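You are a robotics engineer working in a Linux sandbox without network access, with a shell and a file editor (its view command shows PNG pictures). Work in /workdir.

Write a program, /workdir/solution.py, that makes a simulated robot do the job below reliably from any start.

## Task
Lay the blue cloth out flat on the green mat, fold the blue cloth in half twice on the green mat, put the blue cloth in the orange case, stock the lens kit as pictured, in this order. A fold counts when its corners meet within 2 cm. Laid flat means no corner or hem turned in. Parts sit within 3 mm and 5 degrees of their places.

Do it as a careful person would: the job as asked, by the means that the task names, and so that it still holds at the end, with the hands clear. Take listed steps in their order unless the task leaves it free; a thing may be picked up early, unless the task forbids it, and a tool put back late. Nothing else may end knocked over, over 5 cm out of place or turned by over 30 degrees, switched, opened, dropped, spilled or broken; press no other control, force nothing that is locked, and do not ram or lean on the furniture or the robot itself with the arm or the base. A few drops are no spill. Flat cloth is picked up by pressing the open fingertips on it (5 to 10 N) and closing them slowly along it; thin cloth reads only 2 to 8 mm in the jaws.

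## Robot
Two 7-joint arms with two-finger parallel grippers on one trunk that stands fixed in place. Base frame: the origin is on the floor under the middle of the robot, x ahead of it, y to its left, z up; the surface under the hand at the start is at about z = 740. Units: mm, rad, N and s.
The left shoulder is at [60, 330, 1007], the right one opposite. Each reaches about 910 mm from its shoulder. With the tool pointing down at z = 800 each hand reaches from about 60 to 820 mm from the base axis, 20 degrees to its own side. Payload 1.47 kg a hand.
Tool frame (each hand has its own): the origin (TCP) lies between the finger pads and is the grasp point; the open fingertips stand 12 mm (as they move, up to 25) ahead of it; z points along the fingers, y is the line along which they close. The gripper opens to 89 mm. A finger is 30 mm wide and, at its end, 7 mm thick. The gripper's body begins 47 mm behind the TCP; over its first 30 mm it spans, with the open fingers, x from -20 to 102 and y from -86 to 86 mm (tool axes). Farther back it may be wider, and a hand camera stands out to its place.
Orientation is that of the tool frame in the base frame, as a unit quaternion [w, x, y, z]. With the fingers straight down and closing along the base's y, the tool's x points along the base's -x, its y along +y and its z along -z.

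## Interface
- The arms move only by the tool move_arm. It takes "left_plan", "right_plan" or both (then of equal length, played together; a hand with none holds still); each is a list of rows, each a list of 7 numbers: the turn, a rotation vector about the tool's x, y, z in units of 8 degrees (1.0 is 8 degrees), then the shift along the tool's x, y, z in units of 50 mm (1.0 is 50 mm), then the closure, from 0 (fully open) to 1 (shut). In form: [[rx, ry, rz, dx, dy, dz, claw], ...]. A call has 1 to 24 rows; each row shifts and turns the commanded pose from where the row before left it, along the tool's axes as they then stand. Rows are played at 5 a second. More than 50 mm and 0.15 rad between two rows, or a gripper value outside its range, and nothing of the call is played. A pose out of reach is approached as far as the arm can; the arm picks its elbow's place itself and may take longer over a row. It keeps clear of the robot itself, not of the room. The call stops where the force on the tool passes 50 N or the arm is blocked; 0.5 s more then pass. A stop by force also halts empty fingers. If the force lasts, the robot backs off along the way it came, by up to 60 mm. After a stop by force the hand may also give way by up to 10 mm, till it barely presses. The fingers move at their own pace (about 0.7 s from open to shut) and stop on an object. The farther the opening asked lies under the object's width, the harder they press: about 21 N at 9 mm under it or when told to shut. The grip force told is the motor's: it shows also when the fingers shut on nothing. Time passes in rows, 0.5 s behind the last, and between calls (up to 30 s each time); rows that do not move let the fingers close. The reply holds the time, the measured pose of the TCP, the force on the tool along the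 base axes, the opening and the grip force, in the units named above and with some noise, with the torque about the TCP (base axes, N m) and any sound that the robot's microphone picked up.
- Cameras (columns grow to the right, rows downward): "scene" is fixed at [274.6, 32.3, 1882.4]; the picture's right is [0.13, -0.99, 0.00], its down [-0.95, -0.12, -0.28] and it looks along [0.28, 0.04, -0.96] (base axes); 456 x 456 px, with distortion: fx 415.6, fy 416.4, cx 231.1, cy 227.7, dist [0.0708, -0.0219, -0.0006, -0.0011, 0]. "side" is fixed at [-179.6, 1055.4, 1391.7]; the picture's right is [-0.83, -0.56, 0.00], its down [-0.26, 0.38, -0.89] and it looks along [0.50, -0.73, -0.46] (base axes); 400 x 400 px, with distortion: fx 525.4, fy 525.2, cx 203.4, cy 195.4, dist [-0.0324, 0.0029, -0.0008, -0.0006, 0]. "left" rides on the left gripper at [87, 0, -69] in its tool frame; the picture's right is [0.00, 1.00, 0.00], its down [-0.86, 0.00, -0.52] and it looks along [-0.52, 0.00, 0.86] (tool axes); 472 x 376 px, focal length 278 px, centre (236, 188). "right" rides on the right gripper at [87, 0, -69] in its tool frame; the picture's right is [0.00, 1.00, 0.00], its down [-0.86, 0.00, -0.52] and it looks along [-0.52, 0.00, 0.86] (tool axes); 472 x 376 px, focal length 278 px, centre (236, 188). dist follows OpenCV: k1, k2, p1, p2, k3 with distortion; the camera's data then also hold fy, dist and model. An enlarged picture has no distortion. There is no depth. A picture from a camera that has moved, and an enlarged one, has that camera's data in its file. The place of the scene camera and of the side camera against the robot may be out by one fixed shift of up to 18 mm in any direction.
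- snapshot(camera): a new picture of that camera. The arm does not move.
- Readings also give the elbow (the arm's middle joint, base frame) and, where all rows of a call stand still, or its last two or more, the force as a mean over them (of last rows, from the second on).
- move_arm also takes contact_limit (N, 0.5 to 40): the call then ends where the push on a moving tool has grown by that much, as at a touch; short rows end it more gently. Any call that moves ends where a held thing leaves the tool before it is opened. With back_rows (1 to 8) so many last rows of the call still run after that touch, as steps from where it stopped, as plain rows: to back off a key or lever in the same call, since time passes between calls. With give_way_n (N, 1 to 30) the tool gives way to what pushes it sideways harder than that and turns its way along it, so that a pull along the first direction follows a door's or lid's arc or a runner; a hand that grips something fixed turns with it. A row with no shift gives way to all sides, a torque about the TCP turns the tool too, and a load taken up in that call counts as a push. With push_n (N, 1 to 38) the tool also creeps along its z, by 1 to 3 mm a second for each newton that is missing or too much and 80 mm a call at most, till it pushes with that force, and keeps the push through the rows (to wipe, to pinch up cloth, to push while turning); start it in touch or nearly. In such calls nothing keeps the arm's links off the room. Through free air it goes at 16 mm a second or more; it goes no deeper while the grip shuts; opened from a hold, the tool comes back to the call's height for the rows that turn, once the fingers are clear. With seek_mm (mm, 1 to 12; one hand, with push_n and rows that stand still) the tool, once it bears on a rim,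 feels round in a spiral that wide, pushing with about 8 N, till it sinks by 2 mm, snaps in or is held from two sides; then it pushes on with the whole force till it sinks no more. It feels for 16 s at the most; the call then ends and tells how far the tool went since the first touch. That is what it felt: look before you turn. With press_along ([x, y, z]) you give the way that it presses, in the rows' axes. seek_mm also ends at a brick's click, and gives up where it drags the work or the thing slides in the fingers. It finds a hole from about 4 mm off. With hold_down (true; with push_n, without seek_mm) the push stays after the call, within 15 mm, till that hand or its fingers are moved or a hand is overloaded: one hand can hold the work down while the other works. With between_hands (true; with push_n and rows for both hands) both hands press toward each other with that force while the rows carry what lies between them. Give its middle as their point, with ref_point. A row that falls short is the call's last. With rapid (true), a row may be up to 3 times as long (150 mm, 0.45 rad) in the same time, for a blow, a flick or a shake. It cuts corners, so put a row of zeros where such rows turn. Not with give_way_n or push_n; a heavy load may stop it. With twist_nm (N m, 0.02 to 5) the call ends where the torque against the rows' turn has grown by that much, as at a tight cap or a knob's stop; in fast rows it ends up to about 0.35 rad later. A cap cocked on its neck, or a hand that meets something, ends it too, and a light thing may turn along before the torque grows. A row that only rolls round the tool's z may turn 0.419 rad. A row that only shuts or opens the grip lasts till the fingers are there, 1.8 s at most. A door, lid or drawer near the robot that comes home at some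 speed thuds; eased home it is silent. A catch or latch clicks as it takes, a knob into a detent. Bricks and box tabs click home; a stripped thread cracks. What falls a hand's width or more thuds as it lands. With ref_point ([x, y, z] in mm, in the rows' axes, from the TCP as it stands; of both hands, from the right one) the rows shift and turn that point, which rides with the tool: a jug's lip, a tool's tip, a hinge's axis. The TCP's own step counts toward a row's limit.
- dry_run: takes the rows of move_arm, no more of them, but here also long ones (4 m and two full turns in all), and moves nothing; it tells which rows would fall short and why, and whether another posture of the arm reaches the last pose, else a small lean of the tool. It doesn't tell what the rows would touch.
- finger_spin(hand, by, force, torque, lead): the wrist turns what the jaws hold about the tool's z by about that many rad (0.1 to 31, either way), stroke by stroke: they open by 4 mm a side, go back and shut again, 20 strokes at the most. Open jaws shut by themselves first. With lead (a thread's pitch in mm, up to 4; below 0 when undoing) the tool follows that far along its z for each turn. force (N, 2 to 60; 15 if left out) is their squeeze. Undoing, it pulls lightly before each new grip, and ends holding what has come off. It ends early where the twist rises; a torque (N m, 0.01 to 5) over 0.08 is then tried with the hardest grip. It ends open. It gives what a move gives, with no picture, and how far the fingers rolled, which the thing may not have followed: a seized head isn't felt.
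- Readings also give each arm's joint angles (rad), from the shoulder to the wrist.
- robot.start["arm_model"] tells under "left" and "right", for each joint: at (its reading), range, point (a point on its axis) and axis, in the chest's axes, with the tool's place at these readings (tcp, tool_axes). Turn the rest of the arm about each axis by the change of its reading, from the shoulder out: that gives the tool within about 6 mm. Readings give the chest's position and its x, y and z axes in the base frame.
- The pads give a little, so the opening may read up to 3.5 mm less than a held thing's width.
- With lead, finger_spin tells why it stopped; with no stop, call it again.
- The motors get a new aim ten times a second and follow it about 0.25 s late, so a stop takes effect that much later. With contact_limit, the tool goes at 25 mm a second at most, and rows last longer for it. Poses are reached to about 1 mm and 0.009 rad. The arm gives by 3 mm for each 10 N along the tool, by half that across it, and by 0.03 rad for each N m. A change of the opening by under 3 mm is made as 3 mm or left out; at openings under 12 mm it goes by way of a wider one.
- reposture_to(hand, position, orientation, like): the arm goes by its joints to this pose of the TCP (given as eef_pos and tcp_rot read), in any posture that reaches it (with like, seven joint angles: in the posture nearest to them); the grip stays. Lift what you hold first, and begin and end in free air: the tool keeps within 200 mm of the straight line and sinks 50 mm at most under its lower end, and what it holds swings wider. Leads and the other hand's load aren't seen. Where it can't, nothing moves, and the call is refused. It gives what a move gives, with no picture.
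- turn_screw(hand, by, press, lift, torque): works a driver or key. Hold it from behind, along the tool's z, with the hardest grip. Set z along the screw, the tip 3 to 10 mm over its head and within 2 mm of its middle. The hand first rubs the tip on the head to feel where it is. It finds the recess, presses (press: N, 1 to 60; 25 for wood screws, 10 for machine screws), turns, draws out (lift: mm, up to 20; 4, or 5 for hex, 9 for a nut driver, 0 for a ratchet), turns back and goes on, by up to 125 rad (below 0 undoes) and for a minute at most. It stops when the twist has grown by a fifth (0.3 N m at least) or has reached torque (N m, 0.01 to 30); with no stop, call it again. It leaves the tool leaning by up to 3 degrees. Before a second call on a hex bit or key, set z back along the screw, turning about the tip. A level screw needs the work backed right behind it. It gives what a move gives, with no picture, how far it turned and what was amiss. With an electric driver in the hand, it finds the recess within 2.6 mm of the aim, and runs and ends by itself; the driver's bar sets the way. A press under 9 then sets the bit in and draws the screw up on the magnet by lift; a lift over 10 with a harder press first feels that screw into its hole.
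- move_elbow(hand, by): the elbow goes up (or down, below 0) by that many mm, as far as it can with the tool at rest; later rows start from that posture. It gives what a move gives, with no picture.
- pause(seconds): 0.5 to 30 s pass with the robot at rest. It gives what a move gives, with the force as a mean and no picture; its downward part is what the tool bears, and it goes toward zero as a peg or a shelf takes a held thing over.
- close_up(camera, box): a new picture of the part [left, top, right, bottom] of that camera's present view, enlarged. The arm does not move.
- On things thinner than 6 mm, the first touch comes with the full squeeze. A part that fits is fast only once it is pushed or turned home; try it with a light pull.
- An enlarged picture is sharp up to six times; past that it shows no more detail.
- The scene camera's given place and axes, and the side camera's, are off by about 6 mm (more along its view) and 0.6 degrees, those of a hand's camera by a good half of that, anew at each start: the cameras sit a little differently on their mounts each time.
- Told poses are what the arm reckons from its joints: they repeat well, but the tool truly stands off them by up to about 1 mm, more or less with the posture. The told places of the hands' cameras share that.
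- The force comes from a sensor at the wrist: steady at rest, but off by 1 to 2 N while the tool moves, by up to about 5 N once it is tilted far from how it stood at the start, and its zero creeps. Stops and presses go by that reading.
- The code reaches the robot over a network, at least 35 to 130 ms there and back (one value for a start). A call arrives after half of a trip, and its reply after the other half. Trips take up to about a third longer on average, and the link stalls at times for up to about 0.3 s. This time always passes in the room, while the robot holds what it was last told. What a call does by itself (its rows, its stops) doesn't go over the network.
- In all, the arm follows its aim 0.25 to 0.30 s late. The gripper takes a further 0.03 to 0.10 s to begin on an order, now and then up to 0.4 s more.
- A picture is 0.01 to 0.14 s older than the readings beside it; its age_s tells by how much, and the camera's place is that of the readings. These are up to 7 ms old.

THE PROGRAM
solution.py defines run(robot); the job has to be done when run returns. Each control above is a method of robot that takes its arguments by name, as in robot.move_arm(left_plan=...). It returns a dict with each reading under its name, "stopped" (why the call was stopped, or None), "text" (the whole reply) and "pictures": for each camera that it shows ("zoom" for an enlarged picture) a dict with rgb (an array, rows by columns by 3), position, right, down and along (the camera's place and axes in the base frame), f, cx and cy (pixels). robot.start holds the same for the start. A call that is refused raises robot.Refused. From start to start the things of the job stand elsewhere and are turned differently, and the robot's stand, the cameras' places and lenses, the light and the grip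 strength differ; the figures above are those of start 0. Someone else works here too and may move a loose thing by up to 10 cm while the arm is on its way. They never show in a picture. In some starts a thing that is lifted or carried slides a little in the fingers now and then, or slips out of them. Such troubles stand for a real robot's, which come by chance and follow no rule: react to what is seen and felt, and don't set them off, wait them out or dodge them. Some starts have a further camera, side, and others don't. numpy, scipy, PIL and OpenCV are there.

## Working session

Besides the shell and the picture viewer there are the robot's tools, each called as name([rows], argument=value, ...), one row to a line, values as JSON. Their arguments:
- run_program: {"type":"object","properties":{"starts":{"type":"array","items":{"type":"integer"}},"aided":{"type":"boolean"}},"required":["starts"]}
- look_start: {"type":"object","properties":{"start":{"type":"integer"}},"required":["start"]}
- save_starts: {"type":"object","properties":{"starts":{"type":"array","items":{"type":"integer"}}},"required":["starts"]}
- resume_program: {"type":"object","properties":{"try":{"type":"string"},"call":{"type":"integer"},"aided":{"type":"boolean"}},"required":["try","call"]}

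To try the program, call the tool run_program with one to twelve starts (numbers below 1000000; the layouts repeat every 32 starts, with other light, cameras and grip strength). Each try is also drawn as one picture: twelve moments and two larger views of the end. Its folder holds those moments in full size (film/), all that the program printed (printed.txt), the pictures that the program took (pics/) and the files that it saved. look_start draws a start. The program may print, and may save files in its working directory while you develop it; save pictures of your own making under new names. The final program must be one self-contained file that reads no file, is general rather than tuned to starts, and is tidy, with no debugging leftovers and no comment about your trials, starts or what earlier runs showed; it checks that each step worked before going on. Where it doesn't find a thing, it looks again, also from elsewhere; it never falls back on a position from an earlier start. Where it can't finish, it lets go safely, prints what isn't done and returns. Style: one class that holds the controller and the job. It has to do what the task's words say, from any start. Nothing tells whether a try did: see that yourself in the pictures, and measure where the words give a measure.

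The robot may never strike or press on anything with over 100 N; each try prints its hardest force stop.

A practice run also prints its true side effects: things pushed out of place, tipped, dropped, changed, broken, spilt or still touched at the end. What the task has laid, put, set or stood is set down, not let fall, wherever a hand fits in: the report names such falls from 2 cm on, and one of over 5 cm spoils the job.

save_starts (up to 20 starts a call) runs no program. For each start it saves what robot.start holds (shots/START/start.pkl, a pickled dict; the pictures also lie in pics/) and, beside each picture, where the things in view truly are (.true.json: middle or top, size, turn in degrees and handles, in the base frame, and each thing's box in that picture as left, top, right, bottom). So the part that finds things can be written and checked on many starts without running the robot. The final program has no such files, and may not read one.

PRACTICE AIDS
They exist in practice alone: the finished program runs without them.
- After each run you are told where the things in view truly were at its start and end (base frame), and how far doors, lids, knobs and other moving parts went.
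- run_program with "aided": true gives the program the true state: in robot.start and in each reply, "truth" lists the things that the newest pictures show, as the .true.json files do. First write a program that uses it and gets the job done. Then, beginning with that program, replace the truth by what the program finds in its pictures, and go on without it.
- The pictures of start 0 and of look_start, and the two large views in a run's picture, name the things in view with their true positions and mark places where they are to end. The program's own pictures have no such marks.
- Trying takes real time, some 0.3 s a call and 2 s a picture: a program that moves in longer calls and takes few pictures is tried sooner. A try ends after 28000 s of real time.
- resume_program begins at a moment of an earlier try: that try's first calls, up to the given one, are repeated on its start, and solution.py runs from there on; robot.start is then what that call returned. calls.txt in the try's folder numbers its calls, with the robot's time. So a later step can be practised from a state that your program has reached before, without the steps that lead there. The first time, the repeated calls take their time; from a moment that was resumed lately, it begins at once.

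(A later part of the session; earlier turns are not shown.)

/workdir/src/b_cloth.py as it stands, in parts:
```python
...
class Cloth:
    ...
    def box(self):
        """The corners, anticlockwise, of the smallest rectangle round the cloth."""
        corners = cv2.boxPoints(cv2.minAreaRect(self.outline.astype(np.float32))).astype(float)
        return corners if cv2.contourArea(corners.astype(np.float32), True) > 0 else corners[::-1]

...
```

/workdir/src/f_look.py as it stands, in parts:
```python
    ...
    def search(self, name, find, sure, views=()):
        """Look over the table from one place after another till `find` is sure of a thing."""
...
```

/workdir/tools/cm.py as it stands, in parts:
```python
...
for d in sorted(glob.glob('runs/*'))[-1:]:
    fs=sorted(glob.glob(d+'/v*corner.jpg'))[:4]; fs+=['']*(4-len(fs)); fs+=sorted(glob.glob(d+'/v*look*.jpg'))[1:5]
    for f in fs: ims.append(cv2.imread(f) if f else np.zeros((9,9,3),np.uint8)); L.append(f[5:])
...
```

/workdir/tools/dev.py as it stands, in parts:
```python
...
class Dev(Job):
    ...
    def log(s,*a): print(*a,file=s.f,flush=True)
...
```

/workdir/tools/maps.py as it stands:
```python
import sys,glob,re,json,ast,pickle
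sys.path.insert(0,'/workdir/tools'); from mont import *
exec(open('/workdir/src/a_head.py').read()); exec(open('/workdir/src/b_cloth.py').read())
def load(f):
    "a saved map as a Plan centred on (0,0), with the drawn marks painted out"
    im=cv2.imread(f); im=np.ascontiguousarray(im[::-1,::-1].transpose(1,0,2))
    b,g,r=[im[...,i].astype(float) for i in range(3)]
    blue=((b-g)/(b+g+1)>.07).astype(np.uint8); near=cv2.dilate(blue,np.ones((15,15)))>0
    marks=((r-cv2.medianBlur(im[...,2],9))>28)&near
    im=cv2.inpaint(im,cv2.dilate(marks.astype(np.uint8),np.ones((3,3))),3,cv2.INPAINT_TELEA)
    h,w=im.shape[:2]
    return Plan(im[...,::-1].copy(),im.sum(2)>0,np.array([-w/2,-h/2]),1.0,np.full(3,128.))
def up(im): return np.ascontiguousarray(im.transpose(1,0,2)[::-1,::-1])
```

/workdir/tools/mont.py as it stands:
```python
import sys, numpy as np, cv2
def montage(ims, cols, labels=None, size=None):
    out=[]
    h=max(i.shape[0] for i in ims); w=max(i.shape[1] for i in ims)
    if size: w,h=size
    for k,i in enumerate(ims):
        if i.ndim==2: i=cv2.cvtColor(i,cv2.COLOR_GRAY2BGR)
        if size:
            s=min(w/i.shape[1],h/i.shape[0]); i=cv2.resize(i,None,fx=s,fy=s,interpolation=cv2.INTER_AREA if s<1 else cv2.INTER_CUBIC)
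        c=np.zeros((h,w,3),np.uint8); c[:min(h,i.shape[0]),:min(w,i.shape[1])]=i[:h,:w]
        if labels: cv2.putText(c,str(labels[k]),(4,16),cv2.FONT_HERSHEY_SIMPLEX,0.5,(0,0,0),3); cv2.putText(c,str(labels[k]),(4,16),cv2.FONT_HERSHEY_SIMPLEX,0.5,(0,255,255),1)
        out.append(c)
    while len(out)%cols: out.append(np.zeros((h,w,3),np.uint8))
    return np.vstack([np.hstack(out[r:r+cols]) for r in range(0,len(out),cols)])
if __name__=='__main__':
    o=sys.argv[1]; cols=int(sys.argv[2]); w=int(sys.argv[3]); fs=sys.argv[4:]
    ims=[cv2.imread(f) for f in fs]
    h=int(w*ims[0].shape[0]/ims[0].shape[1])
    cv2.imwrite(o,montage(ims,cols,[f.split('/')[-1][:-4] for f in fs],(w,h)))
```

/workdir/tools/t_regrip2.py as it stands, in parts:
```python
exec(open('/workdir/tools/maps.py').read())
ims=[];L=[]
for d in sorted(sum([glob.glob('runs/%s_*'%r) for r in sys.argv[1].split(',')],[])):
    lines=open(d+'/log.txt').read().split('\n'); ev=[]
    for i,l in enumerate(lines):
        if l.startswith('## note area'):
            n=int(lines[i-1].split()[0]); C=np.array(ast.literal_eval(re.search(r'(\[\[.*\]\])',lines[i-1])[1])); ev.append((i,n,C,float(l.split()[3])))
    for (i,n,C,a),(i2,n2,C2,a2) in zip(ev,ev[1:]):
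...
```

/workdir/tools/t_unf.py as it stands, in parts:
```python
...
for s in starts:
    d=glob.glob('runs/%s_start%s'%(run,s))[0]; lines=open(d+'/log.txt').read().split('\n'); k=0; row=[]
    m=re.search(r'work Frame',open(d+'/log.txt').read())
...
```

View /workdir/view/a.png

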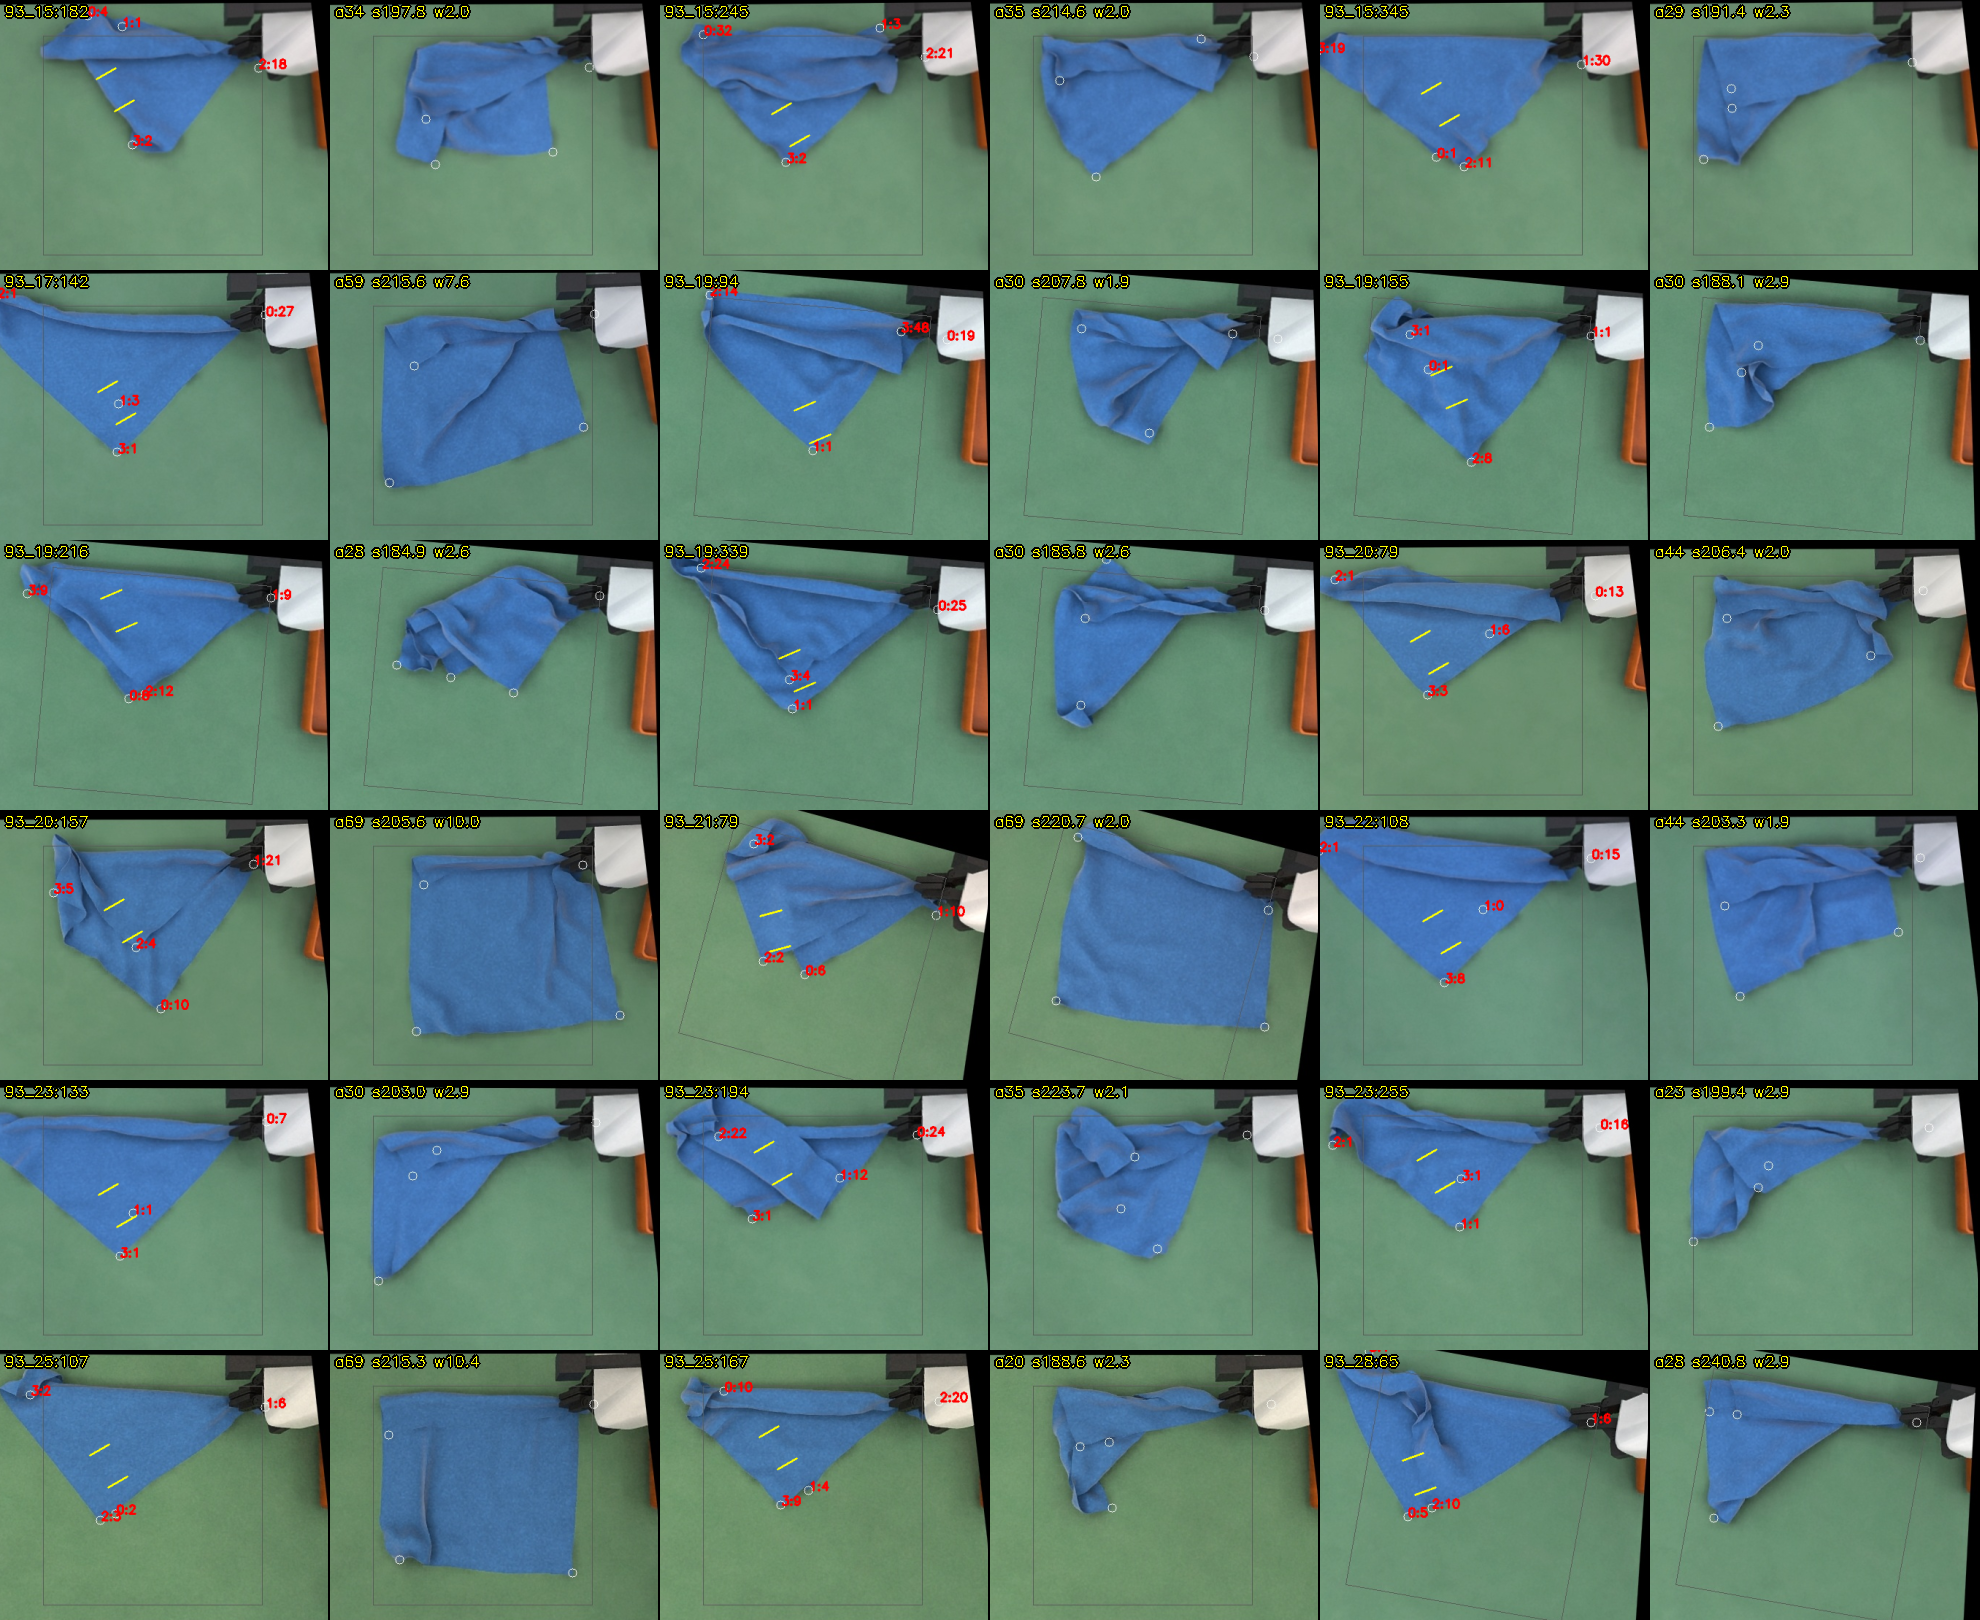

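```bash
cd /workdir; cat > tools/t_looks.py <<'E'
exec(open('/workdir/tools/maps.py').read())
ims=[];L=[]; per=int(sys.argv[1])
for spec in sys.argv[2:]:
    run,s,a=spec.split(':'); d=glob.glob('runs/%s_start%s'%(run,s))[0]; lines=open(d+'/log.txt').read().split('\n'); k=0
    for f in sorted(glob.glob(d+'/v*look*.jpg'),key=lambda f:int(f.split('/')[-1].split('_')[1])):
        n=int(f.split('/')[-1].split('_')[1])
        if n<int(a) or k>=per: continue
        i=[j for j,l in enumerate(lines) if l.startswith('%d '%n)][0]; nxt=[l.split()[2 if 'note' in l else 1][:7] for l in lines[i+2:i+14] if l.startswith('##')][:1]
        C=re.search(r'(\[\[.*\]\])',lines[i]); z=[c[2]-740 for c in ast.literal_eval(C[1])] if C else ''
        ims.append(cv2.imread(f)[120:540,120:540]); L.append('%s:%d %s %s'%(s,n,*(nxt or ['']),str(z).replace(' ',''))); k+=1
    for _ in range(per-k): ims.append(np.zeros((9,9,3),np.uint8)); L.append('')
cv2.imwrite('view/a.png',montage(ims,per,L,(1960//per,1960//per)))
E
python3 tools/t_looks.py 7 093:26:140 093:26:235 093:26:330 093:21:125 093:20:205 093:28:165; grep -E "^## (LOOK|TELL|note|corners)" runs/093_start17/log.txt | sed -n 6,22p; grep -A12 "TELL" runs/093_start25/log.txt | head -5;  grep -B8 "TELL" runs/093_start25/log.txt | cut -c1-220
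```

```text
## note span 215.6 7.6 1.9
## note area 59.5
## LOOK open 0.65 gaps [166, 168, 250, 266, 276, 374] sides [322.0, 231.0] gap 60 area 0.62 [] top 23.0
## LOOK open 0.78 gaps [232, 237, 251, 283, 345, 362] sides [297.0, 253.0] gap 26 area 0.76 [] top 34.0
## LOOK open 0.96 gaps [284, 288, 288, 290, 395, 417] sides [295.0, 300.0] gap 13 area 0.94 [] top 13.0
## LOOK open 1.00 gaps [289, 293, 294, 294, 412, 415] sides [299.0, 299.0] gap 7 area 0.98 [] top 11.0
## LOOK open 0.52 gaps [6, 14, 289, 292, 296, 298] sides [150.0, 301.0] gap 6 area 0.50 [1] top 13.0
## corners [[-70, -148, 0], [-69, -141, 13], [-67, 151, 5], [-72, 148, 1]] Frame(centre=array([449.9,  62. ]), angle=-15.320041653891487) case [-309.4 -141.4]
## note Frame(centre=array([519.5,  42. ]), angle=-16.08303778807253) -148.9 -149.4 -24.4
## note clamp 23.0
## LOOK open 0.27 gaps [6, 9, 10, 13, 13, 14] sides [161.0, 149.0] gap 12 area 0.25 [2] top 18.0
## corners [[-62, 76, 7], [-73, 70, 1], [-59, 73, 2], [-65, 65, 1]] Frame(centre=array([466.7, 142.9]), angle=-15.470085190594943) case [-385.7 -109.9]
## LOOK open 0.24 gaps [6, 7, 9, 9, 10, 11] sides [146.0, 150.0] gap 15 area 0.23 [2] top 35.0
## corners [[-55, 67, 33], [-61, 66, 32], [-54, 68, 26], [-57, 58, 27]] Frame(centre=array([ 634.9, -243.9]), angle=26.342911225716932) case [ 25.5 -16.2]
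## note doubt 0.8
## LOOK open 0.26 gaps [30, 44, 65, 69, 74, 76] sides [196.0, 159.0] gap 50 area 0.25 [] top 50.0
## corners [[28, -28, 1], [18, -57, 1], [-41, -41, 26], [8, 12, 1]] Frame(centre=array([510., 181.]), angle=-30.16817030167358) case [-415.1  -60.4]
## TELL Handling the cloth: the left hand does not hold the cloth.
133 t290 set_jaws<put_cloth_down<pack_cloth L[663, 306, 280, 90, -8, -35] F[0, 0, 0] w88.7 q[0.1, -0.0, -0.1, 0.3, 1.4] 
134 t292 step_aside<put_cloth_down<pack_cloth L[663, 346, 320, 90, -8, -35] F[1, 0, -1] w88.7 q[0.0, -0.0, -0.1, 0.3, 1.3] 
135 t295 move<park<put_cloth_down L[401, 480, 295, 20, 0, 0] F[0, 0, 0] w88.7 q[-0.1, -0.4, -0.3, -0.1, 0.0] 
136 t300 move<put_cloth_down<pack_cloth R[520, 156, 138, 45, 5, 0] F[0, 0, -1] w2.0 q[1.1, 0.7, -0.4, 0.3, -0.1] 
126 t267 move<touch_down<pinch L[492, 265, 20, 82, -8, 0] F[0, 0, -1] w49.7 q[0.2, 0.2, -0.1, 0.3, 1.3] R[463, 51, 20, 82, 22, 0] F[0, 0, 0] w50.0 q[0.9, 0.4, -0.2, 0.9, -1.4] 
127 t269 feel<touch_down<pinch L[491, 265, 0, 82, -8, 0] F[0, 0, 0] w50.0 q[0.2, 0.3, -0.0, 0.3, 1.3] stopped in row 4 (left hand): the force on the tool changed by as much as was asked; the commanded p
128 t270 feel<touch_down<pinch R[462, 50, 0, 82, 22, 0] F[0, 0, 0] w50.0 q[0.9, 0.5, -0.2, 0.9, -1.5] stopped in row 4 (right hand): the force on the tool changed by as much as was asked; the commanded 
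129 t280 pinch<lay_anew<unfurl L[492, 265, 2, 82, -8, 0] F[-2, 0, 7] w7.6 q[0.2, 0.3, -0.0, 0.3, 1.3] R[465, 52, 1, 82, 22, -1] F[1, -1, 7] w2.0 q[0.9, 0.5, -0.2, 0.9, -1.5] 
130 t281 move<pinch<lay_anew L[491, 265, 21, 82, -8, 0] F[0, 0, 0] w7.6 q[0.2, 0.2, -0.1, 0.3, 1.3] R[462, 52, 20, 82, 22, 0] F[0, -1, 0] w2.0 q[0.9, 0.4, -0.2, 0.9, -1.4] 
## lay_toward
131 t285 move<carry<hang L[664, 221, 280, 90, -8, -35] F[1, 0, 0] w7.6 q[0.2, 0.0, 0.0, 0.1, 1.7] R[664, 35, 279, 90, 22, -35] F[0, 0, 0] w2.0 q[0.9, 0.3, -0.4, 0.4, -1.4] 
132 t289 feel<hang<lay_toward L[663, 305, 280, 90, -8, -35] F[0, 0, 0] w0.0 q[0.1, -0.0, -0.1, 0.3, 1.4] stopped in row 9 (left hand): the held thing left the tool; the commanded pose is now the measured o
## TELL Handling the cloth: the left hand does not hold the cloth.
```

View /workdir/view/a.png

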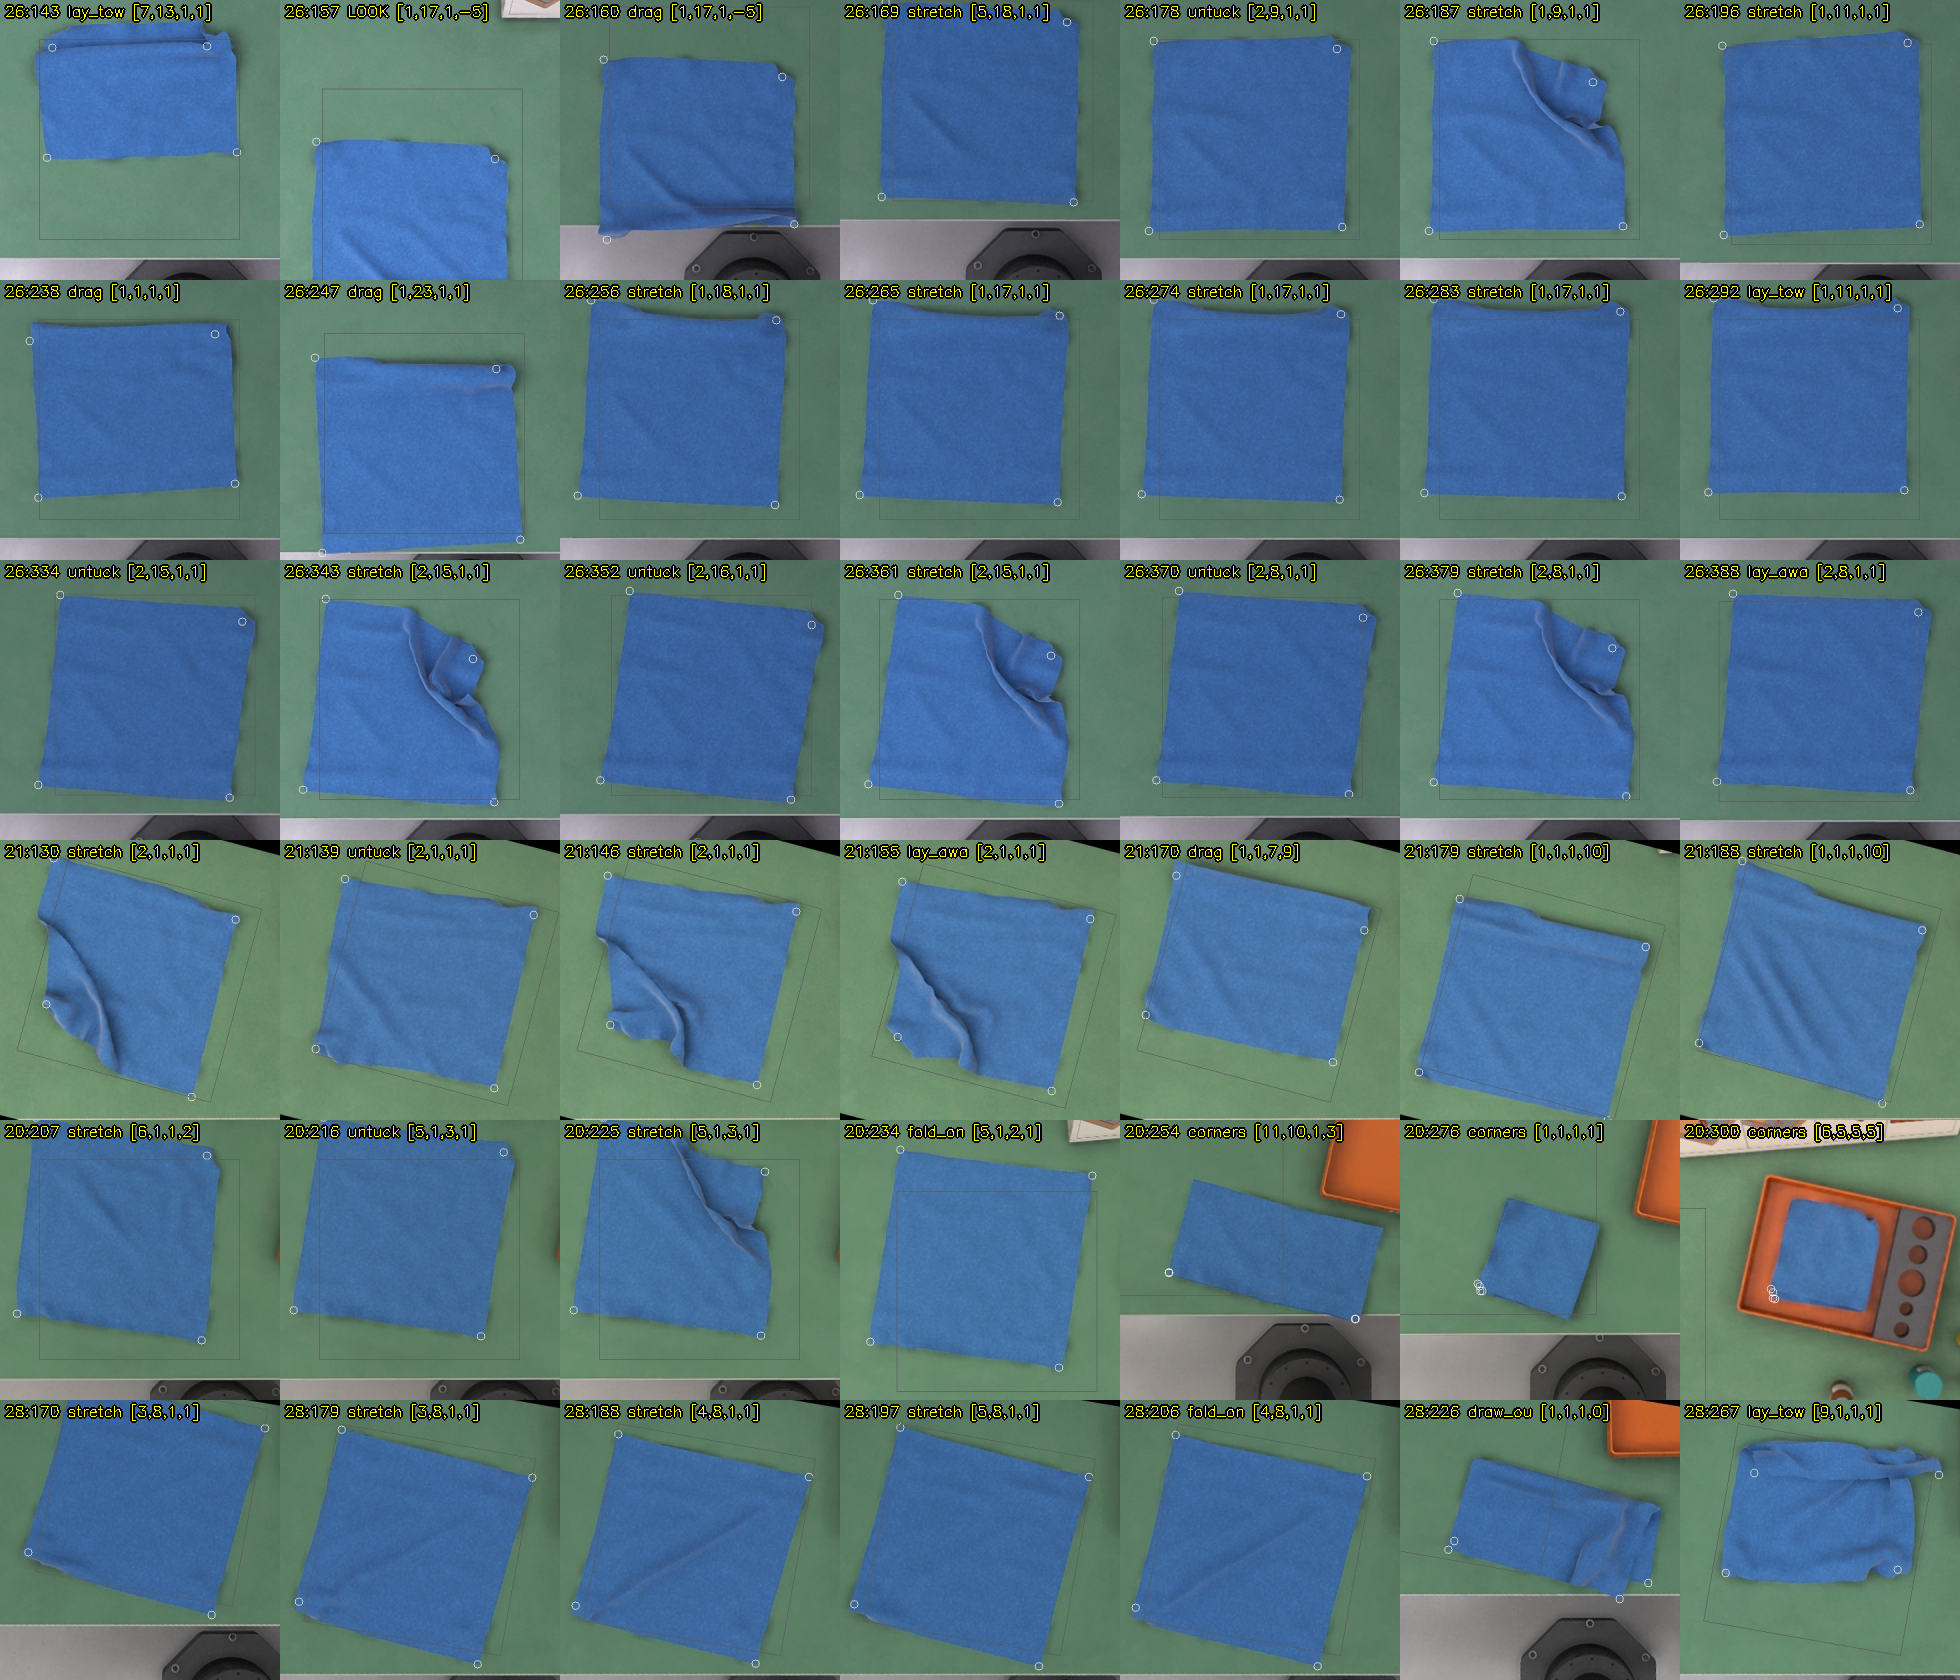

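```bash
cd /workdir; ls runs/093_start26/pics | head -5; ls runs/093_start26/pics | wc -l; python3 - <<'E'
import sys,glob; sys.path.insert(0,'tools')
from mont import *
ims=[];L=[]
def g(s,n,box):
    f=glob.glob('runs/093_start%d/v*_%d_*.jpg'%(s,n))[0]; im=cv2.imread(f); ims.append(cv2.resize(im[box[1]:box[1]+box[2],box[0]:box[0]+box[2]],(480,480),interpolation=cv2.INTER_CUBIC)); L.append('%d:%d'%(s,n))
g(26,143,(390,130,130)); g(26,196,(390,130,130)); g(26,352,(420,150,130)); g(26,343,(370,150,150))
g(21,139,(130,380,130)); g(28,197,(130,370,130))
for f in sorted(glob.glob('runs/093_start17/v*look*.jpg'))[6:7]+sorted(glob.glob('runs/093_start22/v*look*.jpg'))[-1:]: ims.append(cv2.imread(f)[130:530,130:530]); L.append(f[9:])
cv2.imwrite('view/a.png',montage(ims,4,L,(480,480)))
E
sed -n '/## fold_once/,/## LOOK/p' runs/093_start28/log.txt | head -20 | cut -c1-230; sed -n '/## put_in_case/,/## LOOK/p' runs/093_start17/log.txt | cut -c1-200; grep -E "^## (corners|note Frame)" runs/093_start2[012]/log.txt | cut -c6-200
```

```text
000_left.json
000_left.png
000_right.json
000_right.png
000_scene.json
106
## fold_once
207 t564 move<fold_once<pack_cloth L[626, 419, 151, 77, 0, 0] F[0, 0, 0] w88.8 q[-0.1, 0.4, -0.1, 0.0, 1.2] R[564, 171, 149, 77, 10, 0] F[0, 1, 0] w88.8 q[0.4, 1.0, 0.7, -0.5, -0.4] 
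209 snapshot [[704, 118, 744], [766, 405, 748], [507, 465, 741], [419, 192, 741]] 0.97 751.0
211 snapshot [[704, 118, 744], [766, 405, 748], [507, 465, 741], [419, 192, 741]] 0.97 751.0
212 t569 move<touch_down<pinch L[624, 413, 21, 77, 0, 0] F[0, 0, -1] w50.1 q[-0.1, 0.6, -0.1, 0.1, 1.1] R[567, 177, 20, 77, 10, 0] F[0, 1, 0] w49.7 q[0.4, 1.1, 0.7, -0.6, -0.3] 
213 t571 feel<touch_down<pinch L[624, 414, -1, 77, 0, 0] F[0, 0, 0] w50.1 q[-0.1, 0.6, -0.1, 0.1, 1.1] stopped in row 4 (left hand): the force on the tool changed by as much as was asked; the commanded p
214 t573 feel<touch_down<pinch R[568, 177, 0, 77, 10, 0] F[0, 1, 0] w49.7 q[0.4, 1.1, 0.6, -0.6, -0.3] stopped in row 4 (right hand): the force on the tool changed by as much as was asked; the commanded 
215 t582 pinch<fold_once<pack_cloth L[626, 414, 1, 76, 0, 0] F[-2, 0, 7] w2.3 q[-0.1, 0.6, -0.1, 0.1, 1.1] R[571, 178, 2, 76, 10, -1] F[2, 1, 7] w2.0 q[0.4, 1.2, 0.6, -0.6, -0.3] 
216 t584 move<pinch<fold_once L[624, 415, 19, 76, 0, 0] F[0, 0, -1] w2.3 q[-0.1, 0.6, -0.1, 0.1, 1.1] R[568, 178, 17, 77, 10, 0] F[0, 1, 0] w2.0 q[0.4, 1.1, 0.6, -0.6, -0.3] 
217 t587 move<fold_once<pack_cloth L[623, 415, 151, 76, 0, 0] F[0, -1, 0] w2.3 q[-0.0, 0.4, -0.1, 0.0, 1.2] R[568, 177, 150, 77, 10, 0] F[0, 2, 0] w2.0 q[0.5, 1.0, 0.7, -0.5, -0.4] 
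218 t591 move<carry<fold_once L[384, 279, 74, 90, 0, 0] F[0, 0, -1] w2.3 q[0.1, -0.3, 0.1, 0.0, 1.7] R[385, 36, 75, 90, 10, 0] F[0, 1, 0] w2.0 q[-0.2, 0.3, 1.0, -0.3, -0.6] 
219 t596 move<carry<fold_once L[590, 238, 18, 74, 0, 32] F[0, -1, -1] w2.3 q[0.2, 1.0, 0.0, -0.1, 1.5] R[522, 5, 19, 74, 10, 32] F[0, 2, 0] w2.0 q[-0.1, 1.0, 0.8, -0.1, -0.7] 
220 t598 set_jaws<slip_off<fold_once L[590, 238, 18, 74, 0, 32] F[0, -1, -1] w24.4 q[0.2, 1.0, 0.0, -0.1, 1.5] R[521, 4, 18, 74, 10, 32] F[0, 1, 0] w24.1 q[-0.1, 1.0, 0.8, -0.1, -0.7] 
221 t599 move<slip_off<fold_once L[612, 230, 56, 74, 0, 32] F[0, 0, -1] w24.4 q[0.2, 1.2, 0.0, -0.1, 1.5] R[542, -9, 56, 74, 10, 32] F[0, 1, -1] w24.1 q[-0.1, 1.0, 0.8, -0.1, -0.7] 
222 t600 move<put_cloth_down<pack_cloth L[613, 231, 130, 74, 1, 28] F[0, -1, -1] w24.4 q[0.2, 1.0, 0.0, -0.1, 1.5] R[541, -9, 130, 74, 10, 32] F[0, 2, 0] w24.1 q[-0.1, 0.9, 0.8, -0.1, -0.7] 
223 t604 move<park<look_at_cloth R[381, -330, 296, 20, 0, 0] F[0, 1, 0] w88.8 q[-0.8, -0.7, 0.6, 0.4, -0.7] 
224 t608 move<look_down<look_at_cloth L[426, 169, 458, -10, 19, 0] F[0, 0, 0] w88.8 q[0.4, -0.4, 0.1, -0.1, 0.3] 
226 close_up [[424, -5, 741], [487, 286, 741], [474, 295, 741], [400, 38, 740]] 0.5 767.0
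## LOOK open 0.50 gaps [15, 49, 262, 267, 297, 304] sides [152.0, 305.0] gap 33 area 0.48 [] top 27.0
## fold_once
## put_in_case
244 t498 move<park<put_in_case L[399, 480, 295, 20, 0, 0] F[0, 1, 0] w88.5 q[-0.4, -0.4, -0.0, -0.0, -0.0] 
245 t501 move<put_in_case<pack_cloth R[480, 119, 130, 29, 0, 0] F[0, -1, 0] w88.9 q[0.5, 0.6, 0.4, -0.2, 0.4] 
247 snapshot [[427, 233, 747], [415, 230, 741], [429, 229, 742], [421, 223, 741]] 0.27 758.0
248 t504 move<touch_down<pinch R[509, 66, 25, 29, 0, 4] F[0, 0, 0] w54.7 q[0.4, 0.7, 0.4, -0.2, 0.3] 
249 t506 feel<touch_down<pinch R[508, 67, -2, 29, 0, 4] F[0, -1, 0] w54.7 q[0.4, 0.7, 0.4, -0.2, 0.3] stopped in row 4 (right hand): the force on the tool changed by as much as was asked; the commande
250 t510 pinch<scoop<put_in_case R[497, 89, 1, 29, 0, 4] F[2, -2, 6] w5.3 q[0.5, 0.7, 0.3, -0.2, 0.4] 
251 t511 move<pinch<scoop R[494, 90, 20, 30, 0, 4] F[0, 0, -1] w5.3 q[0.4, 0.7, 0.4, -0.2, 0.4] 
252 t516 move<put_in_case<pack_cloth R[533, -137, 80, 16, 0, 0] F[0, -1, -1] w3.0 q[0.2, 0.3, 0.2, -0.1, 0.2] 
253 t521 move<put_in_case<pack_cloth R[709, -260, 16, 50, 0, 0] F[0, -1, 3] w3.0 q[-0.0, 0.8, 0.2, -0.2, -0.7] 
254 t522 set_jaws<slip_off<put_in_case R[708, -260, 14, 50, 0, 0] F[0, -1, 0] w24.3 q[-0.0, 0.8, 0.2, -0.2, -0.7] 
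255 t523 move<slip_off<put_in_case R[708, -260, 59, 50, 0, 0] F[0, -1, 0] w24.3 q[-0.0, 0.8, 0.2, -0.2, -0.7] 
256 t524 move<put_cloth_down<pack_cloth R[708, -260, 129, 50, 0, 0] F[0, 0, -1] w24.3 q[-0.0, 0.7, 0.2, -0.2, -0.7] 
257 t527 move<look_down<look_at_cloth R[583, -216, 460, 0, 19, 0] F[0, -1, 0] w88.9 q[0.0, 0.0, 0.2, -0.1, 0.3] 
259 close_up [[556, -208, 773], [551, -212, 772], [556, -207, 766], [558, -217, 767]] 0.24 775.0
## LOOK open 0.24 gaps [6, 7, 9, 9, 10, 11] sides [146.0, 150.0] gap 15 area 0.23 [2] top 35.0
093_start20/log.txt:## corners [[-68, -141, 11], [-67, -142, 10], [-69, 147, 1], [-70, 147, 3]] Frame(centre=array([450.6, 114.4]), angle=-14.431698531588715) case [-146. -192.]
093_start20/log.txt:## note Frame(centre=array([520.1,  95.9]), angle=-15.162850426115256) -149.2 -146.4 -23.1
093_start20/log.txt:## corners [[-68, 71, 1], [-65, 75, 1], [-73, 65, 1], [-74, 68, 1]] Frame(centre=array([469.9, 189.2]), angle=-17.855106256286376) case [-223.2 -188.7]
093_start20/log.txt:## corners [[-68, 70, 6], [-64, 73, 5], [-78, 65, 5], [-77, 68, 5]] Frame(centre=array([614.2, -78.6]), angle=-10.096797154924488) case [8.7 8.2]
093_start21/log.txt:## corners [[-71, -148, 4], [-71, -148, 3], [-71, 148, 5], [-65, 144, 11]] Frame(centre=array([496.8, 222.9]), angle=-17.685016003281923) case [-307.1  -92.7]
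093_start21/log.txt:## note Frame(centre=array([564.7, 200.3]), angle=-18.262132727810766) -150.1 -146.3 -33.7
093_start21/log.txt:## corners [[-76, 61, 10], [-72, 67, 10], [-74, 61, 5], [-71, 59, 8]] Frame(centre=array([521. , 302.8]), angle=-22.330780070349505) case [-379.8  -51.5]
093_start21/log.txt:## corners [[-69, 69, 12], [-62, 67, 13], [-75, 63, 10], [-71, 60, 13]] Frame(centre=array([653.6, -69.8]), angle=20.244797462243483) case [12.9 -3.8]
093_start22/log.txt:## corners [[-72, -154, 1], [-72, -144, 2], [-68, 149, 3], [-75, 145, 4]] Frame(centre=array([401.9,  68.2]), angle=-15.398533904256375) case [-365.3 -165. ]
093_start22/log.txt:## note Frame(centre=array([468.5,  47.1]), angle=-15.882926314745134) -149.4 -149.8 -25.8
093_start22/log.txt:## corners [[-65, 73, 1], [-71, 66, 5], [-60, 65, 1], [-70, 57, 1]] Frame(centre=array([420.4, 154.8]), angle=-15.278268780137921) case [-450.  -139.6]
093_start22/log.txt:## corners [[-67, 77, 5], [-78, 69, 8], [-66, 61, 5], [-77, 55, 7]] Frame(centre=array([ 591.6, -283. ]), angle=9.171499949637749) case [ 0.3 -4.6]
```

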